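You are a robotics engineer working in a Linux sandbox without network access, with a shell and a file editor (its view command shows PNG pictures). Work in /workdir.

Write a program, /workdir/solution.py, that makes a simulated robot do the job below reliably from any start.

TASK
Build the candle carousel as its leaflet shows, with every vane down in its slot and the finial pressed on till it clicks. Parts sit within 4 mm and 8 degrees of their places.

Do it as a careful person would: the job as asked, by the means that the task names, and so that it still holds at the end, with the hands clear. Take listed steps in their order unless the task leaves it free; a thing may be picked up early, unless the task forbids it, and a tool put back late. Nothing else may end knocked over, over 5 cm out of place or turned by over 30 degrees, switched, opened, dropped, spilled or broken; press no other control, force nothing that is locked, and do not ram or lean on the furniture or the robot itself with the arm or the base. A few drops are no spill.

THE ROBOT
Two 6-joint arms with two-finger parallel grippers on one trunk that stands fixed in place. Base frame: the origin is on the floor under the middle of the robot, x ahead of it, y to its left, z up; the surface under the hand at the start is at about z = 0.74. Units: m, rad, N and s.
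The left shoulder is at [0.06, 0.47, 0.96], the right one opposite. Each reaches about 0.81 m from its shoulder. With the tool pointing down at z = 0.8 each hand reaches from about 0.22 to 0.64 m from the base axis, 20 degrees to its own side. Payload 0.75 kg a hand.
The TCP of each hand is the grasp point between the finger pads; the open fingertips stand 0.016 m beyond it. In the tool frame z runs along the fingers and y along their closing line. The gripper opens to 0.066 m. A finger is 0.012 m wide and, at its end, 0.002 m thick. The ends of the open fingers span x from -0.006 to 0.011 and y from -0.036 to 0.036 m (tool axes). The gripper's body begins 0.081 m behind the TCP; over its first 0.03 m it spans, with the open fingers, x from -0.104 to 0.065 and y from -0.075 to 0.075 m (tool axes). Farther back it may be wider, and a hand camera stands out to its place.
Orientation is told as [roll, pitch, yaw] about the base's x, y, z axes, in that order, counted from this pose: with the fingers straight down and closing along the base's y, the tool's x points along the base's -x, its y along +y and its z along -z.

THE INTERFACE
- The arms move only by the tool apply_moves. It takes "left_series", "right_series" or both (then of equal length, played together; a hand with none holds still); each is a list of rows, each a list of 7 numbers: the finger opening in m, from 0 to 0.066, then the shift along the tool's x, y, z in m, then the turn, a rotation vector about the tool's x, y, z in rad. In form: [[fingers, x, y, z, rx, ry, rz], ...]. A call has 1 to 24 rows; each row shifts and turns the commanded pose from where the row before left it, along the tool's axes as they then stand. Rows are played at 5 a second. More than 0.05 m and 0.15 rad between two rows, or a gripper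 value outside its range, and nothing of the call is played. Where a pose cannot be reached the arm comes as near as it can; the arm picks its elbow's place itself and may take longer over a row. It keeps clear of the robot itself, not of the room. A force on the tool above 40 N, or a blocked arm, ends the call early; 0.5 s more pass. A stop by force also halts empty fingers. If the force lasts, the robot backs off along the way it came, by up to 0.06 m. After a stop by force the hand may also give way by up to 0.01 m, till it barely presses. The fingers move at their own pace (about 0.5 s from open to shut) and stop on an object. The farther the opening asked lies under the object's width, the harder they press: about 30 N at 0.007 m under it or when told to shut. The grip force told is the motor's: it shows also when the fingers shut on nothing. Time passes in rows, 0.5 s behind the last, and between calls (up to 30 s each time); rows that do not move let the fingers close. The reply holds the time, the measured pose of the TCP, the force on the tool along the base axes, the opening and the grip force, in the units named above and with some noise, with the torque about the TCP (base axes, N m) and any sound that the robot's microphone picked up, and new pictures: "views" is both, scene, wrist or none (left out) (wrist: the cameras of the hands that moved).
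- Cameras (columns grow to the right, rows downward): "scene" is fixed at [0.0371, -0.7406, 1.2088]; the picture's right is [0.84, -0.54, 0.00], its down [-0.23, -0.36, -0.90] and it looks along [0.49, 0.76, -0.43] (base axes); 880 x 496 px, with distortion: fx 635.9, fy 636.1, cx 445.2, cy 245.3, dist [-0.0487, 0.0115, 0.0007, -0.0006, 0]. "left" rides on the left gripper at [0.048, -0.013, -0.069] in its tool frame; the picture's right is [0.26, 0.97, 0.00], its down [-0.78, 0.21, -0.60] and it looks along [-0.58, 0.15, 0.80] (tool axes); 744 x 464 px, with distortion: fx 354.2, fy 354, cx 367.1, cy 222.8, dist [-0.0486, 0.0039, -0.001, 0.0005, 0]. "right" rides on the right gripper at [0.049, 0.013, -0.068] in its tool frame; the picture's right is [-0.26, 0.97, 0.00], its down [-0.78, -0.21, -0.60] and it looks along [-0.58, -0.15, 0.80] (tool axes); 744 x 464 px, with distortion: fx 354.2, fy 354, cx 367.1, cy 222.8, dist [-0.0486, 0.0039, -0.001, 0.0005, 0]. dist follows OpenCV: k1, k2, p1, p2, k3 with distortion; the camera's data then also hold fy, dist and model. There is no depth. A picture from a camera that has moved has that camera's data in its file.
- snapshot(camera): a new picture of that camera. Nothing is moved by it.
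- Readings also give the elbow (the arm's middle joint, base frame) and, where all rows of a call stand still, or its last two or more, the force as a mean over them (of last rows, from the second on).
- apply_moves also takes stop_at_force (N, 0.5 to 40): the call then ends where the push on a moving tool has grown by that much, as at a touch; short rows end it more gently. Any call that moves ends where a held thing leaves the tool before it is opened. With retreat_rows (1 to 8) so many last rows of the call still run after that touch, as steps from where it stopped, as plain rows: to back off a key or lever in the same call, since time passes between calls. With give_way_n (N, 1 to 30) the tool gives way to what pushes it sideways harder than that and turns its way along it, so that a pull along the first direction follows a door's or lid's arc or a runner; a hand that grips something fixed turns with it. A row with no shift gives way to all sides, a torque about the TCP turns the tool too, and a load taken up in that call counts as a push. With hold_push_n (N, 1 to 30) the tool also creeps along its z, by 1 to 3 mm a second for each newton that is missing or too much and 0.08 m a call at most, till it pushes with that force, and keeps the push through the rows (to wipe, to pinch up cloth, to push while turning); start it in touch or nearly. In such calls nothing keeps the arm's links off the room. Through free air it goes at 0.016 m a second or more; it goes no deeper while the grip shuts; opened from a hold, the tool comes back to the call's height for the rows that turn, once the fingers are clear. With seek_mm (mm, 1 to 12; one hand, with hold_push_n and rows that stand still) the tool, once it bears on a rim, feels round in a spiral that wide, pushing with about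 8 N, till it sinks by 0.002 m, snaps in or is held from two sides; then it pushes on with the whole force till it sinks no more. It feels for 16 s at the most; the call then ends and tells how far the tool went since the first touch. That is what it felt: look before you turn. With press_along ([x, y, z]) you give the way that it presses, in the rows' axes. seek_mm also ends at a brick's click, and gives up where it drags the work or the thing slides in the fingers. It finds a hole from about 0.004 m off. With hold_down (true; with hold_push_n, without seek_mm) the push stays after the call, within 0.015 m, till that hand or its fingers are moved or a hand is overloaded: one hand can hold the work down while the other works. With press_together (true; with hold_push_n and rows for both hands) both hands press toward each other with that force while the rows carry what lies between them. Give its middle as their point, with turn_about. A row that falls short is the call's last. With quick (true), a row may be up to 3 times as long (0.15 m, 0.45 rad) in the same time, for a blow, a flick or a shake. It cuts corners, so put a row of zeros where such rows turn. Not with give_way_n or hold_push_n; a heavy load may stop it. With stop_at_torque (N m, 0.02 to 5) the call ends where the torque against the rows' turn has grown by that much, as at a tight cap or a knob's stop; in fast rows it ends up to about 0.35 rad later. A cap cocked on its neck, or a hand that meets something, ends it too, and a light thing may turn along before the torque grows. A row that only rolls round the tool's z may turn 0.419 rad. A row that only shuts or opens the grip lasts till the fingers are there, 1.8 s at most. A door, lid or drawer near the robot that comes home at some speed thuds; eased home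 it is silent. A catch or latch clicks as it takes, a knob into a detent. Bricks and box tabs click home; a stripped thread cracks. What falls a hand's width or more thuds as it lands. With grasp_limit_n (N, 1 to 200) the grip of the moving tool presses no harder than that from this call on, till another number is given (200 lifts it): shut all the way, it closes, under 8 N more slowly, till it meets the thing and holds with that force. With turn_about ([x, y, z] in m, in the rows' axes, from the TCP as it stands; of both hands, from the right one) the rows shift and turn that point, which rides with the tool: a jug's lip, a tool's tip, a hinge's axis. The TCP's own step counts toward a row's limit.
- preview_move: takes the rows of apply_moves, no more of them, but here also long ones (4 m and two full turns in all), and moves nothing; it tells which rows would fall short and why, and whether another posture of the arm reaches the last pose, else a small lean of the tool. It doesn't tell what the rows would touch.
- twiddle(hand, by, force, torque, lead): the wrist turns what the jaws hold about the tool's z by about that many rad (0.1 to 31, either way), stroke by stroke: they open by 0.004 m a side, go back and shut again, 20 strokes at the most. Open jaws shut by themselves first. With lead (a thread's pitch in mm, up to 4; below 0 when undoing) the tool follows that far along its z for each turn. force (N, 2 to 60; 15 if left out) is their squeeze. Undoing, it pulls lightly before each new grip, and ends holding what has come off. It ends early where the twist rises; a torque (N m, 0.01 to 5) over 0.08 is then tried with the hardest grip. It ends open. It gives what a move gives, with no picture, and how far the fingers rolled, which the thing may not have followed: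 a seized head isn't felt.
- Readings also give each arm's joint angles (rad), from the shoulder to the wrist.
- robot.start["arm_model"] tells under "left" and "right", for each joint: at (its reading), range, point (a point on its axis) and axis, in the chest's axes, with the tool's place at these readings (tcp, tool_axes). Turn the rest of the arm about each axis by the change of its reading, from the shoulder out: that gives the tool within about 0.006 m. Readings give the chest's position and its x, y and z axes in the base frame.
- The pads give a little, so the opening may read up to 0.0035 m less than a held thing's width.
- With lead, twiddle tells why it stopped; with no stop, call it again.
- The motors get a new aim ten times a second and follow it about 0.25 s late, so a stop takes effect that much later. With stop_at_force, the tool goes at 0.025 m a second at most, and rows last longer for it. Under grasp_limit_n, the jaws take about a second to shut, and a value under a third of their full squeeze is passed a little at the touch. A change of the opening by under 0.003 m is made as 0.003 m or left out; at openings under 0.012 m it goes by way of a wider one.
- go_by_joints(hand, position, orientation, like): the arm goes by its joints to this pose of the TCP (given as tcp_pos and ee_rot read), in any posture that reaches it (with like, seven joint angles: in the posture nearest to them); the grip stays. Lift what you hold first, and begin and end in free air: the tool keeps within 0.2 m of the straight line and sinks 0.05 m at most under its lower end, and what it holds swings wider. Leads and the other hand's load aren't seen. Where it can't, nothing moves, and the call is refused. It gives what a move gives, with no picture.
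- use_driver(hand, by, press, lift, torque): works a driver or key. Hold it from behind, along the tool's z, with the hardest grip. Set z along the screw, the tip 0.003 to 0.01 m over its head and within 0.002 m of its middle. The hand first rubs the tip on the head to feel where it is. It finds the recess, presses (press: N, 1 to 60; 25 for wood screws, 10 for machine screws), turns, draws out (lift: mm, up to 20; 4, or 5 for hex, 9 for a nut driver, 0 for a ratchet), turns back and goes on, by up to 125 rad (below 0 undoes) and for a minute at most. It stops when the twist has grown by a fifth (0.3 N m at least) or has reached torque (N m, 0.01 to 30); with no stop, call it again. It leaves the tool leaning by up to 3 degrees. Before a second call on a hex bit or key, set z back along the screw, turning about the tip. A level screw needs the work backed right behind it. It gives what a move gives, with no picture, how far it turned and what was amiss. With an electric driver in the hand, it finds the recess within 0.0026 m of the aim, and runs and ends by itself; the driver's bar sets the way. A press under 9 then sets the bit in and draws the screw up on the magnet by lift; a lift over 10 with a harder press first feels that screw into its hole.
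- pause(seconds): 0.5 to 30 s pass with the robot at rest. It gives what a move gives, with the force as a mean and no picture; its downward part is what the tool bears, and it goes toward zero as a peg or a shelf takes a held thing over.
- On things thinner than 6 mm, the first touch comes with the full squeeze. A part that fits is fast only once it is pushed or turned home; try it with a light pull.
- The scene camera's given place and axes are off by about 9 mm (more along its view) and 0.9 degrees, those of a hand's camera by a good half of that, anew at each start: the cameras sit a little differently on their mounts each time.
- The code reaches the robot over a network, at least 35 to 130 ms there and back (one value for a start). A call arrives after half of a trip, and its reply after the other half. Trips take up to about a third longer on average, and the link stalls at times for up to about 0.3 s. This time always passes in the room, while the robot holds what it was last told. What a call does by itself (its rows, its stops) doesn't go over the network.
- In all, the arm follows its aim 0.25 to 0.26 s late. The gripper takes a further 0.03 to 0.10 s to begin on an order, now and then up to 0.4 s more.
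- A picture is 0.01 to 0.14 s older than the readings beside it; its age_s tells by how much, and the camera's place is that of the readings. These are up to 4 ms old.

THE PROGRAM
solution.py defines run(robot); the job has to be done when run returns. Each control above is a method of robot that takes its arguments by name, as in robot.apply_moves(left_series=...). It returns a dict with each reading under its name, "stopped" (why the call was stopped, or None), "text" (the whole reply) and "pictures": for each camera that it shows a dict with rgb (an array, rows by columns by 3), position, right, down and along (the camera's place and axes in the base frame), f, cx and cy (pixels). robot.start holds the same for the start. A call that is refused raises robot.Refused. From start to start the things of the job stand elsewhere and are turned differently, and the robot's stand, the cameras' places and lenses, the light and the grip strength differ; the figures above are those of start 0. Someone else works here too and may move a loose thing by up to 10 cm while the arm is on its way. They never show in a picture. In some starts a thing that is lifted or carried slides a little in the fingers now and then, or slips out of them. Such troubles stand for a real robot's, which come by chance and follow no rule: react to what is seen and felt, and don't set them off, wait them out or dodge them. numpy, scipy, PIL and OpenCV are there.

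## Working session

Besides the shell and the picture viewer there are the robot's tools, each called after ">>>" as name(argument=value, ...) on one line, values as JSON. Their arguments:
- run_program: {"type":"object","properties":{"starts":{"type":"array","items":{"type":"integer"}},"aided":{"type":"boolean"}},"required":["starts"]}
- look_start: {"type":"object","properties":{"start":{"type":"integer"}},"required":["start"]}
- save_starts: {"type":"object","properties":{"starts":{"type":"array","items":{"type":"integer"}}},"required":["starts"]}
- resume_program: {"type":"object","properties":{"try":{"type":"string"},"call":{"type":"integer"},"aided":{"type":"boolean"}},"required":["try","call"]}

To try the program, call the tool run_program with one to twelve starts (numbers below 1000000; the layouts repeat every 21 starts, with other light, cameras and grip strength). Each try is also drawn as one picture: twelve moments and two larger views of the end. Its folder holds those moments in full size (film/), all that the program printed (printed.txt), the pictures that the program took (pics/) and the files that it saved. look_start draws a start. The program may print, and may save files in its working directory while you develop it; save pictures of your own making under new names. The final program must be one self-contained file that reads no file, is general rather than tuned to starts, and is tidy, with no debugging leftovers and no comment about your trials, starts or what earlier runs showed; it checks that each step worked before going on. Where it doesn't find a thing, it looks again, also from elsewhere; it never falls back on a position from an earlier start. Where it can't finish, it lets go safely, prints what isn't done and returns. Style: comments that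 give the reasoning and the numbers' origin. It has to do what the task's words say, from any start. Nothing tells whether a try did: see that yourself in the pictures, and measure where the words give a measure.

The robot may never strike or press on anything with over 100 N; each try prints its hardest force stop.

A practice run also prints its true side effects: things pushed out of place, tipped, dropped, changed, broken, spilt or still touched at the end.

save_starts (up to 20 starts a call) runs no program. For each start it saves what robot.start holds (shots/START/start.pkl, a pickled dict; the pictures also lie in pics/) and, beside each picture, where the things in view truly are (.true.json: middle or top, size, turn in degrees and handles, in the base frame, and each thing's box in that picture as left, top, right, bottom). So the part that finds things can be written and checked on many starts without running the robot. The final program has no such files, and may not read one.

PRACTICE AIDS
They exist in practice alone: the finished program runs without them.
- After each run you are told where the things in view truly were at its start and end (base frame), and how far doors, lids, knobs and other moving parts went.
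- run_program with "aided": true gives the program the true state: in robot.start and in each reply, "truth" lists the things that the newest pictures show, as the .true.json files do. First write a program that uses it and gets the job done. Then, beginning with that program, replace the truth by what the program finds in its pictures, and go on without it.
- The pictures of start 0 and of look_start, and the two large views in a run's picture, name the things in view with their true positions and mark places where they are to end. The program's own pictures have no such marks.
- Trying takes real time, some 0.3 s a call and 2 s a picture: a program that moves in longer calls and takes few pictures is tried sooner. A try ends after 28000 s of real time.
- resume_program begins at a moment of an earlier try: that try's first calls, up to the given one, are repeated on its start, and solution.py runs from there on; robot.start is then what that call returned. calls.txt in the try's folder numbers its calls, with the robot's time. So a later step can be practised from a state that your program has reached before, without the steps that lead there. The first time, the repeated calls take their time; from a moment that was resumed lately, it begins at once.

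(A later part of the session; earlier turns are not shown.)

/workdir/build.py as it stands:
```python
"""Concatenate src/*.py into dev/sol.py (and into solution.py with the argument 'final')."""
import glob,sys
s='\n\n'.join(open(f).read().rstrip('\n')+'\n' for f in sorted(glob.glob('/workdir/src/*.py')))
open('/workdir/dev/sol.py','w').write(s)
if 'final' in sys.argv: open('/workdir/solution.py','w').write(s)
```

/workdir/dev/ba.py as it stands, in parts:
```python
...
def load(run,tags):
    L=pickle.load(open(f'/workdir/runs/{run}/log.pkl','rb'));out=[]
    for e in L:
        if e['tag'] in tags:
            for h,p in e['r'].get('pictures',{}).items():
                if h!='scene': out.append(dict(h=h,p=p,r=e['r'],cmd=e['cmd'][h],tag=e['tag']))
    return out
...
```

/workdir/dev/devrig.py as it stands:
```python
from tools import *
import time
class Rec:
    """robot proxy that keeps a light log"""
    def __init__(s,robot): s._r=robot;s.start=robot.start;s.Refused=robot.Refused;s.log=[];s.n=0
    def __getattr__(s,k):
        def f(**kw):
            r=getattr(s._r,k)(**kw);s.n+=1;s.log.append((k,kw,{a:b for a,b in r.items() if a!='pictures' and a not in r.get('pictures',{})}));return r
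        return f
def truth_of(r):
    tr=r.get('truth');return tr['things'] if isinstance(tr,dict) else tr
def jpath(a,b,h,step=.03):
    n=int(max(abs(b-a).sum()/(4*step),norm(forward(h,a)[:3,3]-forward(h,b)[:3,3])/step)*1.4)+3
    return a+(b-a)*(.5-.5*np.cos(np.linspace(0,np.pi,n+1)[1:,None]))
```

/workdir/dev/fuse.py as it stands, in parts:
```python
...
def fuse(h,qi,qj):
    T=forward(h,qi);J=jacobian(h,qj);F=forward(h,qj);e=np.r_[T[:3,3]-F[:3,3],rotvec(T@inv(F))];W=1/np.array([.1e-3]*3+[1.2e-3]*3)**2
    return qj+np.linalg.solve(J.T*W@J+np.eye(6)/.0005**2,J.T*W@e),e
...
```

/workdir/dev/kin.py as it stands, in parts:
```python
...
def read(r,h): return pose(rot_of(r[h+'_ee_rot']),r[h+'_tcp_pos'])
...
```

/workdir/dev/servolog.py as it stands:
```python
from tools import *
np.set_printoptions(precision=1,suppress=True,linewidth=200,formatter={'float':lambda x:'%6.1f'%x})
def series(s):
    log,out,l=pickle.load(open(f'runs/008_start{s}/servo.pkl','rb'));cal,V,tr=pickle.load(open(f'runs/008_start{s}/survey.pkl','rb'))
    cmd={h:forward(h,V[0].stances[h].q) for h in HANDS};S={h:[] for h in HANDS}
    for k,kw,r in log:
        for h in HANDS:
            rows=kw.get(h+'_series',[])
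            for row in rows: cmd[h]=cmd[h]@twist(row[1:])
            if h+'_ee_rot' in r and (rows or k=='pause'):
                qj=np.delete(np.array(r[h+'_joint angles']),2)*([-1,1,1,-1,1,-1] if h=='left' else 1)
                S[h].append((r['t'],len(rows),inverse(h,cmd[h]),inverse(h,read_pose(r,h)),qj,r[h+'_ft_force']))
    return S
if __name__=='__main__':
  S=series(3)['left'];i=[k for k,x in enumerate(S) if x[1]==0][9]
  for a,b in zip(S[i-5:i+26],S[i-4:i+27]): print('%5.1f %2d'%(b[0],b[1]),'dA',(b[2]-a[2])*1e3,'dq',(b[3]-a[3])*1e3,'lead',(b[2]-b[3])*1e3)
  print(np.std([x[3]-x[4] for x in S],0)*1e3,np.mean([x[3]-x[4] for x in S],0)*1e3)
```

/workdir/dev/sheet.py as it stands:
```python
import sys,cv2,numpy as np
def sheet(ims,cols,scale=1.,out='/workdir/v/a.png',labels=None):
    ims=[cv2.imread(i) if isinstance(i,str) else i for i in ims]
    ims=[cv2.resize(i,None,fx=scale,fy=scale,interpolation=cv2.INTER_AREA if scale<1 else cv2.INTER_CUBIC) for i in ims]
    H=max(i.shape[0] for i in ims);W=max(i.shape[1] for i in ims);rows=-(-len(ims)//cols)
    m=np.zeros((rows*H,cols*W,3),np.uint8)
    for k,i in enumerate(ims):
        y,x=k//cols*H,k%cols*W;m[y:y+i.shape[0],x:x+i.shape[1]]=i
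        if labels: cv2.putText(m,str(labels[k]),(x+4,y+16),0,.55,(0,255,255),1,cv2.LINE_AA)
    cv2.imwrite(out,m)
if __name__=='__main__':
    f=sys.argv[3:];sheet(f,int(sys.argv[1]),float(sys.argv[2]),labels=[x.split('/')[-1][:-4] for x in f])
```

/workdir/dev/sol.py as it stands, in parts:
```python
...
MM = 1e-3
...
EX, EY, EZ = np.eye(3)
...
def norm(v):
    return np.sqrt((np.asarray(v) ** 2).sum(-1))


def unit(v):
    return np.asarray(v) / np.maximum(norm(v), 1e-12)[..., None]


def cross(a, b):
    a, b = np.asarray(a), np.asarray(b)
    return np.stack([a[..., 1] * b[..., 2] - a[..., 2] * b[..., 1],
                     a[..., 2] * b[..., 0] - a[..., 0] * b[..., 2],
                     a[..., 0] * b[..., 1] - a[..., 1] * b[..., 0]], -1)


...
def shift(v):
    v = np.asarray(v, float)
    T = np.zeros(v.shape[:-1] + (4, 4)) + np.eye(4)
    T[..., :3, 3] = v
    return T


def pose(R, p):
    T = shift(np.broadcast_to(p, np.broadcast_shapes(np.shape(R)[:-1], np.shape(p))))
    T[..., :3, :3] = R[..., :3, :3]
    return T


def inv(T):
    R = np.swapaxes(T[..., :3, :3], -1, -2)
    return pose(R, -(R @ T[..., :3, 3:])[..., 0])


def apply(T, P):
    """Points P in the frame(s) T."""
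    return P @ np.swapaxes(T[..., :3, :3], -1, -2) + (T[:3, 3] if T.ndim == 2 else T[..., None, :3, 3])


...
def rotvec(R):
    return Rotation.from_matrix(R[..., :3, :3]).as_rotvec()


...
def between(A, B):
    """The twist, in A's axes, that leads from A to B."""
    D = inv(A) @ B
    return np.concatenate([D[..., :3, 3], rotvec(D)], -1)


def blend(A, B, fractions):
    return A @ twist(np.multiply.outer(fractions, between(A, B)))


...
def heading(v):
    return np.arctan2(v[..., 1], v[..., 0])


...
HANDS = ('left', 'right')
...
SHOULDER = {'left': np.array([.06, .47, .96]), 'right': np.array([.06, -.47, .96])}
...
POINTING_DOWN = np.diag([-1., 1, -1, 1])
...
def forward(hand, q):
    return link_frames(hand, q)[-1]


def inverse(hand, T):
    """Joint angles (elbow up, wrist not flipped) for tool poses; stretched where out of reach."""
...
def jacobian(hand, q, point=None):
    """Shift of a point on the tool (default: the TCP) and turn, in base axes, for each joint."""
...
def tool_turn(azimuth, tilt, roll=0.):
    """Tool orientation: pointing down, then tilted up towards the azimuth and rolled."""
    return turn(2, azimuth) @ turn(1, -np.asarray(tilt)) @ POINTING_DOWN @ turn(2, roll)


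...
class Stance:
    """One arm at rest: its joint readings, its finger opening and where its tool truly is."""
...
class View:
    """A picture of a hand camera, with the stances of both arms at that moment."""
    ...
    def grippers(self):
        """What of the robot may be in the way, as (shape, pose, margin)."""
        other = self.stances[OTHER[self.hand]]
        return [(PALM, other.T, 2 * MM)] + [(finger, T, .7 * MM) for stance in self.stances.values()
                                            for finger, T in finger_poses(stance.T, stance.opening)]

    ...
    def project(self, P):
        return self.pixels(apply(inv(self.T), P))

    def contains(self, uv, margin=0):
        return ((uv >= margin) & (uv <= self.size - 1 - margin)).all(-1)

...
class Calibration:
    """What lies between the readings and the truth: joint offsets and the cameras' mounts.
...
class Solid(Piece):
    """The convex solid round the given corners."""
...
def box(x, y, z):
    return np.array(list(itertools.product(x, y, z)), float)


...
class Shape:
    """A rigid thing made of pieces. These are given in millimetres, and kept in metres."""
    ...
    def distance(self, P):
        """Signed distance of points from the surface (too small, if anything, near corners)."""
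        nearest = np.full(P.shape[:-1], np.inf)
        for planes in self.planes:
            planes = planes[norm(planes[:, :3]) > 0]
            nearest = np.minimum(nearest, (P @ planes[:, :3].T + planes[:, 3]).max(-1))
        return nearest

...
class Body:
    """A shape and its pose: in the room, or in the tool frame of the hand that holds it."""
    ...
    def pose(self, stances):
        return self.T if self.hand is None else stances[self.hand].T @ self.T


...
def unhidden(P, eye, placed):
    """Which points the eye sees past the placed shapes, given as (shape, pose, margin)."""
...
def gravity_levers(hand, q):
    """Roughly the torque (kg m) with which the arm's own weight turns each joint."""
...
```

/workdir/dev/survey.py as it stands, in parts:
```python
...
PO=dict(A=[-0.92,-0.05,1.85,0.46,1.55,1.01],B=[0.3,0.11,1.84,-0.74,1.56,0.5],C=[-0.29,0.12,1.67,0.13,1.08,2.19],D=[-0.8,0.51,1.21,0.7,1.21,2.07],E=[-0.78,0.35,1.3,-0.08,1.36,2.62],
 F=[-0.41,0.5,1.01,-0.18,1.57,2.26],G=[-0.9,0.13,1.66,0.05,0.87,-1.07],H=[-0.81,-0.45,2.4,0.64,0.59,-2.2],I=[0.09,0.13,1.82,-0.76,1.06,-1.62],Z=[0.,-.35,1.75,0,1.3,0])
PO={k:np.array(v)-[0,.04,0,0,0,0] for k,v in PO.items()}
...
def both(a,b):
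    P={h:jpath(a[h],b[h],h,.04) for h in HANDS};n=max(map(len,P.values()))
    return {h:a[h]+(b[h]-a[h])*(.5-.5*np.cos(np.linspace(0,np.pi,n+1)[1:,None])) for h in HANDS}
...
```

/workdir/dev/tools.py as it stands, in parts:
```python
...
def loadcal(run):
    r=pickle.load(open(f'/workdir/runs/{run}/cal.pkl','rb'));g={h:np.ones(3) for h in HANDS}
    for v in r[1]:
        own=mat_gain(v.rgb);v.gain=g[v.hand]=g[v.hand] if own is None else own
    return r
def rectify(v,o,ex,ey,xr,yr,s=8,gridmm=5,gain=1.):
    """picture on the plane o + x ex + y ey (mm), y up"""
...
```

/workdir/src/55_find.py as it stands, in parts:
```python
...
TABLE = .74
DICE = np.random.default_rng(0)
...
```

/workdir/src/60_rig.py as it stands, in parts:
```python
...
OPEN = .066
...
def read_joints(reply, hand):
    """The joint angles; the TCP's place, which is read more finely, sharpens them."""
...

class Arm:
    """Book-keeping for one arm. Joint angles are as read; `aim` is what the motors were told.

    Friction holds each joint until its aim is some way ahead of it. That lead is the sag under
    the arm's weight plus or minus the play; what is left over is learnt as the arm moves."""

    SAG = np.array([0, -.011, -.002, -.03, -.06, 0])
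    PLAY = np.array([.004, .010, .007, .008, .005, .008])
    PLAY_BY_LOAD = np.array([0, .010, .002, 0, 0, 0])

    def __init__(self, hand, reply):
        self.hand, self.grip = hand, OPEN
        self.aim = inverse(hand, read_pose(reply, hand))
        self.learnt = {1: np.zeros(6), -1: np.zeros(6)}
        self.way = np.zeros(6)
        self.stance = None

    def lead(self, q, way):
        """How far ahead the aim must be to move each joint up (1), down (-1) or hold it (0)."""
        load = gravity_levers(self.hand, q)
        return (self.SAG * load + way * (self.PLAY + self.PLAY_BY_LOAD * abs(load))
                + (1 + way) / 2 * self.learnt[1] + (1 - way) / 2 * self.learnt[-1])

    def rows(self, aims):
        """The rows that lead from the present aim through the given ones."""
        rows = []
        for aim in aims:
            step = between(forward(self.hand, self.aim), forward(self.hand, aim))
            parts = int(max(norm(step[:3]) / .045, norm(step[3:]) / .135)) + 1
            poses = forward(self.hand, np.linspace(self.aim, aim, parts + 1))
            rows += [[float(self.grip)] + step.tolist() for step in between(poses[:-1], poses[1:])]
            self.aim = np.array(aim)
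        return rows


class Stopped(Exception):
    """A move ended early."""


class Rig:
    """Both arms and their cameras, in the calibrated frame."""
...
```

```bash
cd /workdir && tail -12 runs/009_start1/printed.txt | cut -c1-200; cat > /tmp/a.py <<'E'
from servolog import *
L=pickle.load(open('runs/009_start1/L.pkl','rb'));q0=L[0][2]
im=np.full((660,1800,3),255,np.uint8)
I=[k for k,x in enumerate(L) if x[0]!='touch'][:174];t0=L[0][1];n=174
for j in range(6):
    o=np.array([j%2*900,j//2*220+110]);sc=[2.5,.9,2,2,2,2][j]*1e3
    for col,c in ((2,(0,0,255)),(3,(0,0,0))):
        P=np.array([o+[(L[k][1]-t0)*4.3,-(L[k][col][j]-L[1][col][j])*sc] for k in I])
        cv2.polylines(im,[(P*16).astype(np.int32)],False,c,1,cv2.LINE_AA,4)
    cv2.putText(im,'J%d'%(j+1),tuple(o+[0,-80]),0,.6,(0,0,0))
cv2.imwrite('v/a.png',im)
for k,x in enumerate(L):
    if k<3 or k>=126: print('%-6s %5.1f'%x[:2],(x[2]-x[3])*1e3,x[4] if k>172 else '')
E
./py /tmp/a.py
```

```text
touch t: 213.7
left_tcp_pos: [0.3526, 0.2256, 1.0133]
left_ee_rot: [0.009, 0.009, 0.0]
left_ft_force: [-0.6, -0.4, 0.3]
left_wrist_torque: [0.01, -0.02, 0.03]
left_opening: 0.066
left_grasp_force: 0.1
left_joint angles: [0.696, 0.091, 0.0, 1.616, 0.0, 1.447, 0.695]
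left_elbow: [0.1261, 0.415, 1.2533]
right_tcp_pos: [0.3995, -0.4189, 0.7633]
right_ee_rot: [0.003, -0.096, 0.006]
right_ft_force: [-4.1, 0.6
gbj      1.8 [  -2.6  -44.4    4.4   -2.0  -13.5   -1.8] 
wait     3.4 [  -2.2  -42.1   -1.2    1.2   -7.0    0.1] 
wait     6.9 [  -2.0  -40.3   -2.3    2.9   -5.5   -0.1] 
rev6   128.6 [  -2.4  -32.2  -11.9   -0.8   -4.9   -6.0] 
wait   129.6 [  -2.3  -31.6  -10.4    0.3   -4.6   -6.0] 
wait   131.2 [  -2.1  -31.0   -9.3    0.0   -4.8   -5.9] 
rev6   132.6 [   2.5   -6.9    1.1    5.1   -1.6    1.1] 
wait   133.6 [   2.3   -6.8    0.1    5.1   -1.6    1.1] 
wait   135.2 [   1.9   -8.3    0.3    4.9   -1.7    1.1] 
rev6   136.6 [  -4.7  -32.0  -10.0   -0.1  -13.2   -9.0] 
wait   137.6 [  -4.3  -32.1   -6.8    4.0  -13.7   -7.9] 
wait   139.2 [  -4.2  -30.6   -6.8    4.1  -11.7   -7.9] 
rev6   140.6 [   3.8   -6.9    2.7    1.9   -2.0    4.1] 
wait   141.7 [   2.3   -7.5    2.1    1.9   -1.4    3.9] 
wait   143.2 [   2.0   -7.9    1.6    1.9   -1.7    4.0] 
rev10  144.6 [  -2.9  -47.5   -6.8   -8.8   -8.9    5.1] 
wait   145.7 [  -2.8  -46.8   -5.0   -8.9   -8.7    5.2] 
wait   147.2 [  -2.4  -46.8   -3.0   -8.8   -8.7    5.2] 
rev10  148.6 [   2.7   -9.8    5.0    3.9   -3.0    3.8] 
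wait   149.7 [   2.2  -10.4    3.6    2.0   -4.3    4.0] 
wait   151.3 [   1.9  -11.2    3.5    2.0   -4.6    3.2] 
rev10  152.8 [  -3.7  -45.4   -8.9    0.9   -8.1   -6.9] 
wait   153.9 [  -3.3  -44.1   -8.0    3.1   -8.0   -7.0] 
wait   155.5 [  -3.2  -43.3   -7.1    3.1   -8.0   -7.0] 
rev10  156.9 [   4.6   -3.4   -2.2   -2.0    2.1   11.1] 
wait   157.9 [   4.2   -3.7   -4.4   -2.1    1.9   11.1] 
wait   159.5 [   3.8   -4.1   -5.3   -2.0    2.5   10.2] 
rev15  160.9 [  -2.6  -44.7   -9.5   -0.1  -13.6   -7.1] 
wait   161.9 [  -2.4  -43.9   -8.1   -0.0  -13.8   -7.1] 
wait   163.5 [  -1.8  -43.6   -6.1    0.3  -13.9   -6.8] 
rev15  164.9 [   2.6   -5.7   -0.3    2.2    1.9    6.2] 
wait   166.0 [   2.1   -7.6   -1.1    2.0    2.5    6.1] 
wait   167.5 [   1.8   -8.0   -1.6    1.9    2.3    6.0] 
rev15  168.9 [  -1.7  -41.9  -19.2    1.1   -1.4   -1.1] 
wait   170.0 [  -1.5  -41.5  -18.2    3.1   -0.3   -2.8] 
wait   171.6 [  -1.4  -40.3  -17.4    3.1    0.5   -2.7] 
rev15  173.0 [   2.7   -4.8    1.3    0.0    0.5    3.0] 
wait   174.0 [   3.0   -7.2    0.2   -8.7    0.5    8.1] 
wait   175.6 [   2.9   -8.0   -0.3   -8.8   -0.0    8.1] 
dither 179.2 [  -1.9  -23.8   -8.0   -2.8    2.9    1.7] 
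wait   180.7 [  -1.8  -23.6   -8.4   -2.7    2.7    1.7] 
dither 184.3 [  -0.5  -22.3   -9.1   -2.3   -1.0    2.8] 
wait   185.9 [  -0.4  -22.0   -8.7   -2.3   -0.8    2.8] 
dither 189.5 [   1.3  -25.2  -10.1    3.6    1.6   -0.2] 
wait   191.1 [   1.1  -24.8   -9.7    3.5    1.6   -0.2] 
dither 194.6 [   0.5  -29.4   -5.7   -4.6    1.6    4.5] 
wait   196.2 [   0.7  -28.7   -6.6   -4.5    2.1    4.4] 
dither 199.8 [  -0.2  -28.3   -3.5   -5.1   -1.3    6.4] 
wait   201.3 [   0.0  -28.2   -4.1   -5.2    0.2    6.4] 
dither 204.9 [   1.9  -29.8    2.6    4.9   -4.6   -0.2] 
wait   206.5 [   1.6  -29.2   -0.6    4.8   -2.2   -0.3] [   7.4    7.0    1.2]
gbj    208.0 [  -2.4  -34.2    6.1   -3.1    2.5    8.0] [   9.8    1.0   -5.8]
wait   209.6 [  -2.1  -31.1    2.8   -3.0    0.4    8.0] [   9.1    1.6   -6.1]
touch  213.7 [  -0.8   72.9   -1.4  -15.3  -74.9   21.0] [  -4.1    0.6    1.7]
wait   215.2 [  -1.0   73.1   -0.7  -15.3  -77.4   20.9] [  -3.4   -1.0    0.3]
up     216.4 [   0.3  -11.2   -0.3    0.9   -0.1   -5.5] [   3.2    0.4   -5.7]
up     217.6 [   0.2  -18.7    0.4    1.4   -3.9   -5.2] [   1.7   -0.1   -7.7]
up     218.7 [   0.7  -18.9    0.4    1.9   -1.9   -2.0] [   2.7    0.6   -8.0]
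up     219.9 [   0.6  -20.7   -0.6    2.4   -1.1   -2.6] [  -0.6    0.1   -7.8]
up     221.1 [   1.1  -21.1   -1.0    3.1   -0.4   -3.2] [   1.3   -0.5   -8.8]
up     222.3 [   0.7  -21.2   -1.3    3.4    1.1   -3.7] [   0.5   -0.6   -7.1]
up     223.5 [   0.5  -23.8   -2.5    3.9    2.0   -4.3] [   0.4   -0.2   -8.1]
up     224.7 [   0.6  -19.5   -3.5    1.5    3.3   -2.7] [   3.6    1.4   -7.3]
gbj    225.6 [  -0.2  -32.4  -13.2   -2.8    9.4    6.2] [  -1.6    0.8   -6.9]
```

View /workdir/v/a.png

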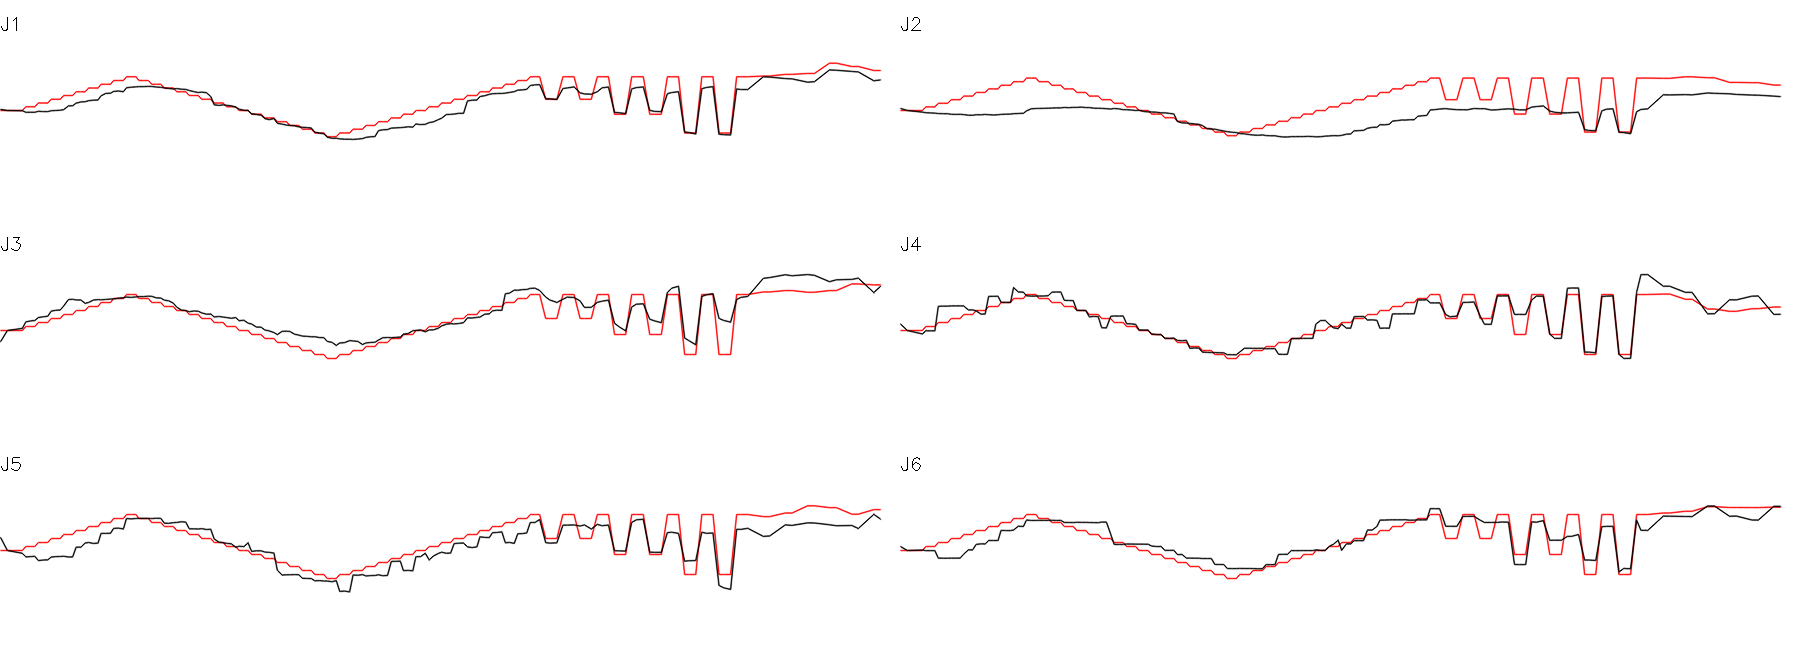

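```bash
cd /workdir
cat >> src/55_find.py <<'E'


def boards(cloud):
    """Flat things that stand on the table (the leaflets), as thin solids round their features."""
    cloud, found = cloud[(abs(cloud[:, 2] - TABLE - .16) < .14) & (norm(cloud[:, :2]) < 1.1)], []
    while len(cloud) > 12:
        a, b, c = DICE.choice(cloud, (3, 3000))
        normals = unit(cross(b - a, c - a))
        near = (abs(cloud @ normals.T - (a * normals).sum(1)) < 3 * MM) & (abs(normals[:, 2]) < .85)
        on = near[:, near.sum(0).argmax()] & (norm(cloud - np.median(cloud[near[:, near.sum(0).argmax()]], 0)) < .25)
        if on.sum() < 12:
            break
        middle = cloud[on].mean(0)
        out = np.linalg.svd(cloud[on] - middle, full_matrices=False)[2][2]
        out *= np.sign(out[2])
        side = unit(cross(EZ, out))
        T = pose(np.c_[side, cross(out, side), out], middle)
        P = apply(inv(T), cloud[on])
        # The print ends some way inside the board's edges.
        foot = (TABLE - middle[2]) / T[2, 1]
        found.append(Body(Shape(Solid(WHITE, box((P[:, 0].min() - .03, P[:, 0].max() + .03),
                                                 (foot, P[:, 1].max() + .03), (-4 * MM, 0)) / MM, 4)), T))
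        cloud = cloud[found[-1].shape.distance(apply(inv(T), cloud)) > .02]
    return found
E
cat > /tmp/a.py <<'E'
from tools import *
for s in range(12):
    cal,V,tr=loadcal(f'008_start{s}');B=boards(cal.cloud);base=pickle.load(open(f'runs/008_start{s}/found.pkl','rb'))[0][1][:3,3]
    for b in B:
        P=apply(b.T,b.shape.corners)-base*[1,1,0];print(s,b.T[:3,2],(P.min(0)*1e3).round(),(P.max(0)*1e3).round(),end=' || ')
    print()
best=[]
for s in range(12):
    cal,V,tr=loadcal(f'008_start{s}');b=boards(cal.cloud)[0];base=pickle.load(open(f'runs/008_start{s}/found.pkl','rb'))[0][1][:3,3]
    for k,dy in enumerate((-.135,-.045,.045,.135)):
        o=apply(b.T,np.array([0,b.shape.corners[:,1].min()+.045,0]));o=o+b.T[:3,0]*(base[1]+dy-o[1])/b.T[1,0]
        for v in V:
            if v.contains(v.project(o),45) and unhidden(o+np.outer([-.035,0,.035],b.T[:3,0]),v.T[:3,3],v.grippers()).all():
                e=v.T[:3,3]-o;best.append((k,norm(e)/(unit(e)@b.T[:3,2])**.5,rectify(v,o,b.T[:3,0],b.T[:3,1],(-50,50),(-45,135),s=4,gridmm=500)))
sheet([min([x for x in best if x[0]==k],key=lambda x:x[1])[2] for k in (3,2,1,0)],4)
E
./py /tmp/a.py
```

```text
0 [-0.82 -0.02  0.57] [ 180. -209.  738.] [ 386.  279. 1013.] || 0 [-0.01  0.04  1.  ] [-455.   -8.  736.] [198. 955. 775.] || 
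1 [-0.87 -0.    0.5 ] [ 199. -215.  738.] [ 368.  243. 1023.] || 1 [-0.87 -0.    0.5 ] [ 220. -736.  738.] [ 338. -400.  935.] || 1 [-0.    0.02  1.  ] [-324.  -96.  736.] [  66. 1168.  771.] || 
2 [-0.86  0.    0.5 ] [ 201. -213.  738.] [ 373.  251. 1026.] || 2 [-0.01  0.03  1.  ] [-431.   -0.  736.] [  89. 1119.  769.] || 2 [-0.76 -0.07  0.64] [ 178. -720.  737.] [ 386. -308.  942.] || 
3 [-0.87  0.    0.5 ] [ 205. -184.  738.] [ 373.  266. 1024.] || 3 [-0.13  0.32  0.94] [-121. -680.  736.] [ 415. -172.  875.] || 3 [-0.01 -0.    1.  ] [-3816.  -997.   736.] [ 78. 227. 766.] || 3 [-0.86 -0.01  0.51] [ 218. -597.  738.] [ 333. -398.  926.] || 3 [0.01 0.   1.  ] [-87. 190. 736.] [1817.  536.  764.] || 
4 [-0.86  0.04  0.5 ] [ 200. -201.  738.] [ 388.  261. 1026.] || 4 [0.01 0.01 1.  ] [-246.    9.  736.] [1366. 1183.  765.] || 4 [-0.87  0.22  0.44] [ 205. -551.  738.] [ 355. -287.  921.] || 4 [-0.09 -0.01  1.  ] [-430. -440.  736.] [ -20. -107.  773.] || 
5 [-0.81  0.01  0.58] [ 171. -177.  738.] [ 374.  331. 1015.] || 5 [-0.05  0.03  1.  ] [-593. -234.  736.] [147. 438. 776.] || 5 [-0.86  0.    0.5 ] [ 217. -579.  738.] [ 328. -402.  924.] || 
6 [-0.87 -0.01  0.5 ] [ 199. -213.  738.] [ 369.  256. 1018.] || 
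7 [-0.87  0.02  0.5 ] [ 208. -201.  738.] [ 383.  243. 1021.] || 7 [0.01 0.04 1.  ] [-291. -100.  736.] [249. 925. 776.] || 7 [-0.66 -0.41  0.63] [ 117. -563.  737.] [ 372. -279.  920.] || 
8 [-0.87 -0.    0.5 ] [ 218. -201.  738.] [ 389.  245. 1026.] || 8 [-0.03  0.04  1.  ] [-498. -129.  736.] [210. 732. 779.] || 8 [-0.86  0.1   0.49] [ 214. -550.  738.] [ 355. -237.  919.] || 
9 [-0.86  0.02  0.51] [ 202. -209.  738.] [ 378.  253. 1019.] || 
10 [-0.87 -0.04  0.5 ] [ 188. -189.  738.] [ 377.  262. 1026.] || 10 [-0.03  0.02  1.  ] [-861. -379.  736.] [243. 494. 775.] || 10 [-0.87 -0.    0.5 ] [ 220. -679.  738.] [ 342. -400.  947.] || 
11 [-0.79  0.04  0.61] [ 165. -226.  738.] [ 400.  253. 1008.] || 11 [0.01 0.01 1.  ] [-236.  -38.  736.] [ 952. 1411.  769.] || 
```

View /workdir/v/a.png

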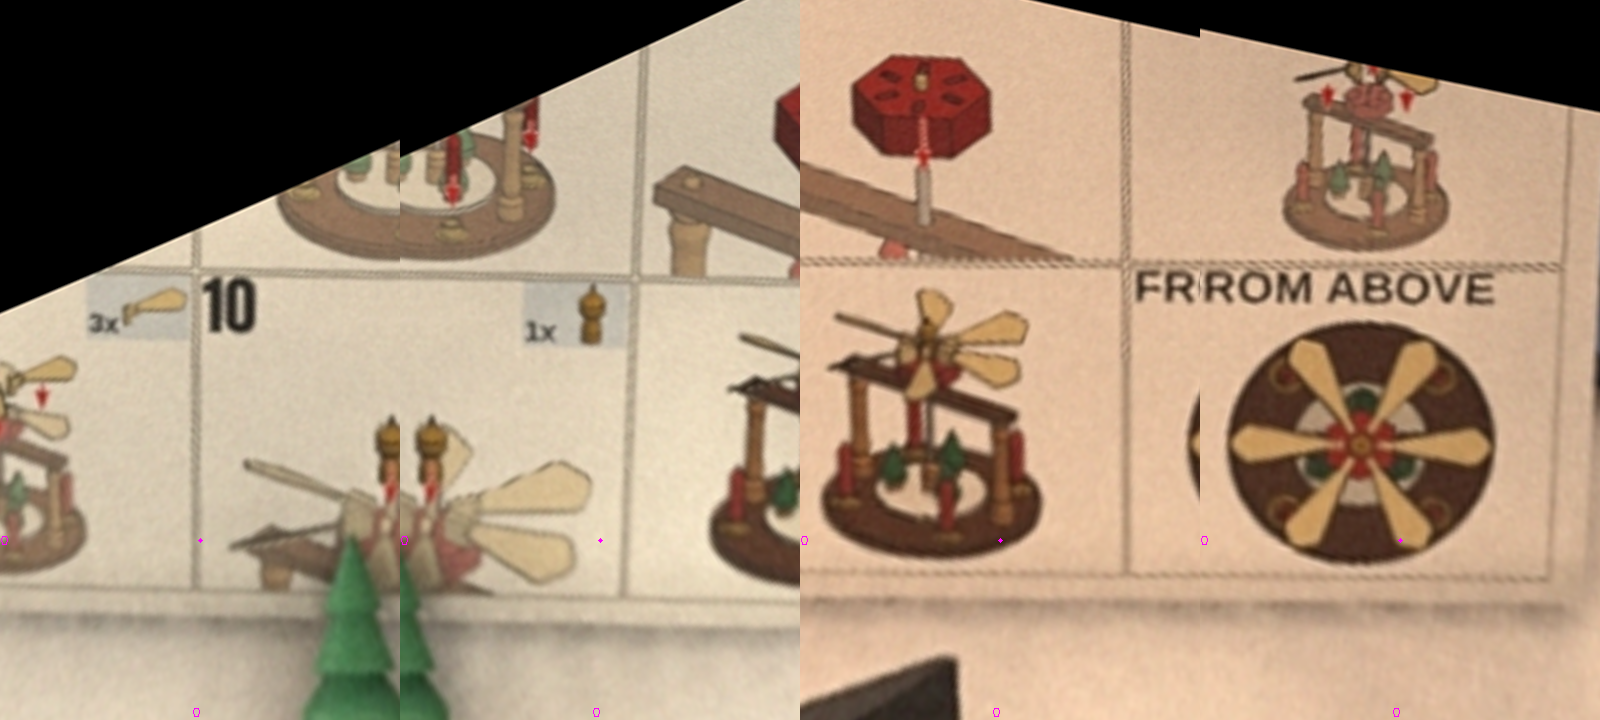

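```bash
cd /workdir && cat > /tmp/a.py <<'E'
from tools import *
L=pickle.load(open('runs/009_start1/L.pkl','rb'))[:173];h='right'
print('levers',gravity_levers(h,L[0][2]),L[0][2])
A=[];y=[]
for tag,t,aim,q,F in L:
    Ji=np.linalg.inv(jacobian(h,q).T)[:3];A.append(np.c_[Ji*(aim-q),np.eye(3)]);y.append(F)
A=np.vstack(A);y=np.concatenate(y);x=np.linalg.lstsq(A,y,rcond=None)[0];print(x,(y-A@x).std())
# runs/008: full wrench
from fuse import *
for s in (0,3,5,8):
    log=pickle.load(open(f'runs/008_start{s}/servo.pkl','rb'))[0];S=series(s)['right'];W={r['t']:np.r_[r['right_ft_force'],r['right_wrist_torque']] for k,kw,r in log if 't' in r and 'right_ft_force' in r}
    d=[]
    for a,b in zip(S,S[1:]):
        qa,qb=fuse(h,a[3],a[4])[0],fuse(h,b[3],b[4])[0]
        if abs(qa-qb).max()<.05: d.append([(b[2]-qb)-(a[2]-qa),jacobian(h,qb).T@W[b[0]]-jacobian(h,qa).T@W[a[0]]])
    d=np.array(d);print(s,(d[:,0]*d[:,1]).sum(0)/(d[:,0]**2).sum(0),[np.corrcoef(d[:,0,j],d[:,1,j])[0,1].round(2) for j in range(6)])
for s in range(21):
    tr=pickle.load(open(f'shots/{s}/start.pkl','rb'))
    import json,glob
    t=json.load(open(glob.glob(f'shots/{s}/pics/*scene.true.json')[0]));t=t['things'] if isinstance(t,dict) else t
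    p=max([x['centre'] for x in t if x['name']=='turned post'],key=lambda c:c[1]);b=np.array([p[0]+.11,p[1]+.172,.96]);print(s,b[:2],'%.2f %.2f'%tuple(norm(b-SHOULDER[h]) for h in HANDS),end=' | ')
E
./py /tmp/a.py
```

```text
levers [ 0.    0.82  0.48 -0.    0.07 -0.  ] [ 0.8   0.33  1.49  0.    0.63 -0.  ]
[-81.56 -91.94 -88.01  34.31 172.82  -1.45  -1.88  -1.86   4.09] 2.3368752492095783
0 [ -57.0  -64.9 -350.1  -11.8 -130.6   -1.1] [np.float64(-0.31), np.float64(-0.54), np.float64(-0.73), np.float64(-0.32), np.float64(-0.41), np.float64(-0.09)]
3 [ -69.7  -75.5 -240.7   -2.5  -90.6    1.8] [np.float64(-0.29), np.float64(-0.52), np.float64(-0.55), np.float64(-0.08), np.float64(-0.34), np.float64(0.15)]
5 [ -45.0  -43.8 -179.2  -16.9 -109.3   -1.5] [np.float64(-0.14), np.float64(-0.4), np.float64(-0.29), np.float64(-0.35), np.float64(-0.24), np.float64(-0.12)]
8 [ -97.2  -61.7 -309.3  -10.4  -25.2   -1.2] [np.float64(-0.42), np.float64(-0.41), np.float64(-0.65), np.float64(-0.21), np.float64(-0.07), np.float64(-0.11)]
0 [   0.5   -0.0] 0.68 0.66 | 1 [   0.4    0.1] 0.51 0.71 | 2 [   0.5    0.0] 0.61 0.66 | 3 [   0.5    0.0] 0.61 0.66 | 4 [   0.5    0.0] 0.61 0.66 | 5 [   0.4    0.1] 0.54 0.67 | 6 [   0.4    0.1] 0.54 0.67 | 7 [   0.5    0.0] 0.61 0.66 | 8 [   0.5    0.0] 0.61 0.66 | 9 [   0.5    0.0] 0.61 0.66 | 10 [   0.4    0.1] 0.54 0.67 | 11 [   0.4   -0.1] 0.66 0.55 | 12 [   0.5    0.1] 0.55 0.74 | 13 [   0.5    0.1] 0.58 0.70 | 14 [   0.4    0.0] 0.58 0.63 | 15 [   0.5    0.0] 0.61 0.66 | 16 [   0.5    0.0] 0.61 0.66 | 17 [   0.5   -0.1] 0.69 0.59 | 18 [   0.5    0.0] 0.61 0.66 | 19 [   0.5    0.1] 0.59 0.77 | 20 [   0.5   -0.0] 0.65 0.62 | 
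```

```bash
cd /workdir && python - <<'E'
s=open('/workdir/src/60_rig.py').read()
i=s.index('class Arm:')
s=s[:i]+'''class Arm:
    """Book-keeping for one arm. Joint angles are as read; `aim` is what the motors were told.

    Friction holds each joint until its aim is some way ahead of it. That lead is the sag under
    the arm's weight plus or minus the play, and a joint lands off it by the scatter. The
    figures come from step responses; what they miss is learnt as the arm moves."""

    SAG = np.array([0, -.030, -.009, -.03, -.05, 0])
    PLAY = np.array([.003, .0106, .0055, .002, .0035, .004])
    PLAY_BY_LOAD = np.array([0, .0105, 0, 0, 0, 0])
    SCATTER = np.array([.0009, .0025, .0033, .004, .0035, .0045])

    def __init__(self, hand):
        self.hand, self.grip, self.stance, self.gain = hand, OPEN, None, np.ones(3)
        self.aim, self.aim_known = None, False
        self.learnt = {1: np.zeros(6), -1: np.zeros(6)}

    def lead(self, q, way=0):
        """How far ahead the aim must be to move each joint up (1), down (-1) or hold it (0)."""
        load = gravity_levers(self.hand, q)
        return (self.SAG * load + way * (self.PLAY + self.PLAY_BY_LOAD * abs(load))
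                + (1 + way) / 2 * self.learnt[1] + (1 - way) / 2 * self.learnt[-1])

    def rows(self, aims):
        """The rows that lead from the present aim through the given ones."""
        rows = []
        for aim in aims:
            step = between(forward(self.hand, self.aim), forward(self.hand, aim))
            parts = int(max(norm(step[:3]) / .045, norm(step[3:]) / .135)) + 1
            poses = forward(self.hand, np.linspace(self.aim, aim, parts + 1))
            rows += [[float(self.grip)] + step.tolist() for step in between(poses[:-1], poses[1:])]
            self.aim = np.array(aim)
        return rows

    def aims(self, path):
        """Aims that make the joints run along a path, and the way that each has gone last."""
        aims, way, turned_at = [], np.zeros(6), self.stance.q
        for q, ahead in zip(path, np.vstack([path[1:], path[-1:]])):
            # A joint is driven once it has a noticeable way to go, here or in the next row.
            driven = abs(ahead - turned_at) > .0004
            way = np.where(driven, np.sign(ahead - turned_at), way)
            turned_at = np.where(driven, q, turned_at)
            aims.append(q + self.lead(q, way))
        return aims, way


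class Trouble(Exception):
    """Something didn't go as planned; the step is taken up again from what is seen then."""


class Rig:
    """Both arms and their cameras, in the calibrated frame."""

    def __init__(self, robot):
        self.robot, self.calibration = robot, Calibration()
        self.arms = {hand: Arm(hand) for hand in HANDS}
        self.note(robot.start)
        for arm in self.arms.values():
            arm.aim = arm.stance.q + arm.lead(arm.stance.q)

    def note(self, reply):
        self.reply = reply
        for hand, arm in self.arms.items():
            q = read_joints(reply, hand)
            arm.stance = Stance(hand, q, reply[hand + '_opening'], self.calibration.tool(hand, q))

    @property
    def stances(self):
        return {hand: arm.stance for hand, arm in self.arms.items()}

    def tool(self, hand):
        return self.arms[hand].stance.T

    def joints(self, hand):
        return self.arms[hand].stance.q + self.calibration.offsets[hand]

    def fix_aim(self, hand):
        """Rows only change the aim; where it isn't known, this sets it to hold the arm as it is."""
        arm = self.arms[hand]
        if not arm.aim_known:
            aim = arm.stance.q + arm.lead(arm.stance.q)
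            T = forward(hand, aim)
            angles = Rotation.from_matrix((T @ POINTING_DOWN)[:3, :3]).as_euler('xyz')
            try:
                self.note(self.robot.go_by_joints(hand=hand, position=T[:3, 3].tolist(), orientation=angles.tolist(),
                                                  like=list(self.reply[hand + '_joint angles'])))
                arm.aim, arm.aim_known = aim, not self.reply['stopped']
            except self.robot.Refused:
                pass

    def play(self, aims, **options):
        """Send aims to one hand or both; it is a trouble if they don't run to their end."""
        rows = {hand: self.arms[hand].rows(aims[hand]) for hand in aims}
        count = max(map(len, rows.values()))
        rows = {h: r + [[float(self.arms[h].grip)] + [0.] * 6] * (count - len(r)) for h, r in rows.items()}
        for k in range(0, count, 24):
            self.note(self.robot.apply_moves(**{h + '_series': r[k:k + 24] for h, r in rows.items()}, **options))
            short = [line for line in self.reply['text'].splitlines() if 'short' in line or 'reach' in line]
            if self.reply['stopped'] or short:
                # The robot then goes on from where it has got to.
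                for hand in rows:
                    self.arms[hand].aim, self.arms[hand].aim_known = self.arms[hand].stance.q, False
                raise Trouble(self.reply['stopped'] or short[0])

    def follow(self, paths, learn=True, rest=True):
        """Run along paths of true joint angles; then take the lead off, or the joints creep on."""
        aims, ways, ends = {}, {}, {}
        for hand, path in paths.items():
            arm, path = self.arms[hand], path - self.calibration.offsets[hand]
            (aims[hand], ways[hand]), ends[hand] = arm.aims(path), path[-1]
            aims[hand] += [aims[hand][-1]] + [path[-1] + arm.lead(path[-1])] * rest
        self.play(aims)
        for hand in paths if learn else ():
            arm = self.arms[hand]
            for way, learnt in arm.learnt.items():
                learnt += (ways[hand] == way) * .2 * np.clip(ends[hand] - arm.stance.q, -.005, .005)

    def straight(self, hand, goal, step, **options):
        """Move the tool along a straight line, in steps that shorten towards its end."""
        start = self.tool(hand)
        way = between(start, goal)
        count = max(norm(way[:3]), .15 * norm(way[3:])) / step
        path = inverse(hand, blend(start, goal, np.sin(np.linspace(0, np.pi / 2, int(1.5 * count) + 3)[1:])))
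        if abs(np.diff(np.vstack([self.joints(hand), path]), axis=0)).max() > .7:
            raise Trouble('the arm cannot follow a straight line here')
        self.follow({hand: path}, **options)

    def arc(self, hand, point):
        """How a point on the tool moves for each radian of the shoulder."""
        return jacobian(hand, self.joints(hand), apply(self.tool(hand), point))[:3, 1]

    def settle(self, hand, goal, point, within, tries, height=1., lever=.03):
        """Correct the last millimetres till a point on the tool is at its place; gives what is left.

        Each correction drives only those joints that gain more than their own scatter costs.
        Errors along the shoulder's arc count by the factor `height`, turns by `lever`."""
        arm = self.arms[hand]
        for attempt in range(tries + 1):
            T, arc = self.tool(hand), unit(self.arc(hand, point))
            scale = np.diag([1, 1, 1, lever, lever, lever])
            scale[:3, :3] -= (1 - height) * np.outer(arc, arc)
            error = scale @ np.r_[apply(goal, point) - apply(T, point), rotvec(goal @ inv(T))]
            if norm(error) < within or attempt == tries:
                return norm(error)
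            J = scale @ jacobian(hand, self.joints(hand), apply(T, point))
            chosen = np.array(list(itertools.product((0, 1), repeat=6)))[1:]
            Jc = J * chosen[:, None]
            steps = np.linalg.solve(Jc.transpose(0, 2, 1) @ Jc + 1e-4 * np.eye(6), (error @ Jc)[..., None])[..., 0]
            costs = norm(error - steps @ J.T) ** 2 + .7 * (norm(Jc * arm.SCATTER) ** 2).sum(1)
            self.follow({hand: self.joints(hand) + np.outer((.5, 1), steps[costs.argmin()])})

    def sink(self, hand, point, depth, **options):
        """Lower a point on the tool by the shoulder alone, so that no other joint's scatter comes in."""
        fractions = np.linspace(0, 1, int(abs(depth) / (1.5 * MM)) + 3)[1:]
        turns = np.outer(fractions, np.eye(6)[1] * -depth / self.arc(hand, point)[2])
        self.follow({hand: self.joints(hand) + turns}, **options)

    def fingers(self, hand, opening, **options):
        arm = self.arms[hand]
        arm.grip = float(np.clip(opening, 0, OPEN))
        self.play({hand: [arm.aim] * 2}, **options)
        return arm.stance.opening

    def look(self, *hands):
        return [self.view(hand, self.robot.snapshot(camera=hand)['pictures'][hand]) for hand in hands]

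    def view(self, hand, picture):
        view = View(picture, hand, self.stances, self.calibration.eyes, self.arms[hand].gain)
        self.arms[hand].gain = view.gain
        return view
'''
open('/workdir/src/60_rig.py','w').write(s)
E
python build.py; cat > solution.py <<'E'
import os;os.environ['OMP_NUM_THREADS']=os.environ['OPENBLAS_NUM_THREADS']='1'
import sys;sys.path.insert(0,'/workdir/dev')
from survey import *
def run(robot):
    R=Rec(robot);rig=Rig(R);t0=time.time()
    for h in HANDS:
        S=rig.tool(h);rig.fix_aim(h);print('fix',rig.arms[h].aim_known,between(S,rig.tool(h))*1e3)
    rig.follow(both({h:rig.joints(h) for h in HANDS},{h:MIR[h]*PO['Z'] for h in HANDS}))
    rng=np.random.default_rng(int(abs(robot.start['left_tcp_pos'][0])*1e4));out=[];pt=np.array([0,0,.03])
    for h,s in (('left',1),('right',-1)):
        for k in range(5):
            while True:
                p=np.array([rng.uniform(.35,.52),s*rng.uniform(-.1,.2),rng.uniform(.98,1.02)])
                T=shift(p)@tool_turn(heading(p-SHOULDER[h])+rng.uniform(-.7,.7),rng.uniform(.3,.9),0);U=shift([0,0,.04])@T;q=inverse(h,U)
                if q[2]>.55 and q[4]>.3 and inverse(h,T)[4]>.3:break
            rig.follow({h:jpath(rig.joints(h),q,h)});e0=(rig.tool(h)-U)[:3,3]
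            A=shift([0,0,.004])@T;rig.straight(h,A,.008);e1=(rig.tool(h)-A)[:3,3];n=R.n
            left=rig.settle(h,A,pt,.5*MM,8,.25,.015);n=R.n-n;S=rig.tool(h);arc=rig.arc(h,pt)
            rig.note(R.pause(seconds=3));dr=apply(rig.tool(h),pt)-apply(S,pt);S=rig.tool(h)
            rig.sink(h,pt,.007);e3=apply(rig.tool(h),pt)-apply(S,pt)+arc*.007/arc[2]
            out.append(np.r_[e0,e1,n*MM,left,dr,e3]*1e3)
        rig.follow({h:jpath(rig.joints(h),MIR[h]*PO['Z'],h)})
    np.set_printoptions(precision=1);print(np.array(out));print({h:[v*1e3 for v in rig.arms[h].learnt.values()] for h in HANDS},time.time()-t0,rig.reply['t'])
    # keep-out probes
    def prev(h,T,n=12):
        a=forward(h,rig.arms[h].aim);P=blend(a,T,np.linspace(0,1,n+1));r=R.preview_move(**{h+'_series':[[.02]+x.tolist() for x in between(P[:-1],P[1:])]});return r['text']
    if robot.start['left_tcp_pos'][1]>.2:
        rig.follow({'right':jpath(rig.joints('right'),inverse('right',shift([.35,-.1,.85])@tool_turn(1,.5)),'right')})
        for p,az,t in (([.11,-.1,.85],1.5,.5),([.11,-.1,.78],1.5,.5),([.2,-.1,.79],.3,.8),([.11,-.1,1.],1.5,.5)): print(p,prev('right',shift(p)@tool_turn(az,t))[:500])
        rig.follow({'right':jpath(rig.joints('right'),inverse('right',shift([.33,-.12,1.1])@tool_turn(1.4,.9)),'right')})
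        rig.follow({'left':jpath(rig.joints('left'),inverse('left',shift([.33,0,1.05])@tool_turn(-1.4,.9)),'left')});rig.fingers('left',.01)
        print(prev('right',shift([.33,0,1.05])@tool_turn(1.4,.9),24)[:600])
E
```

```text
(no output)
```

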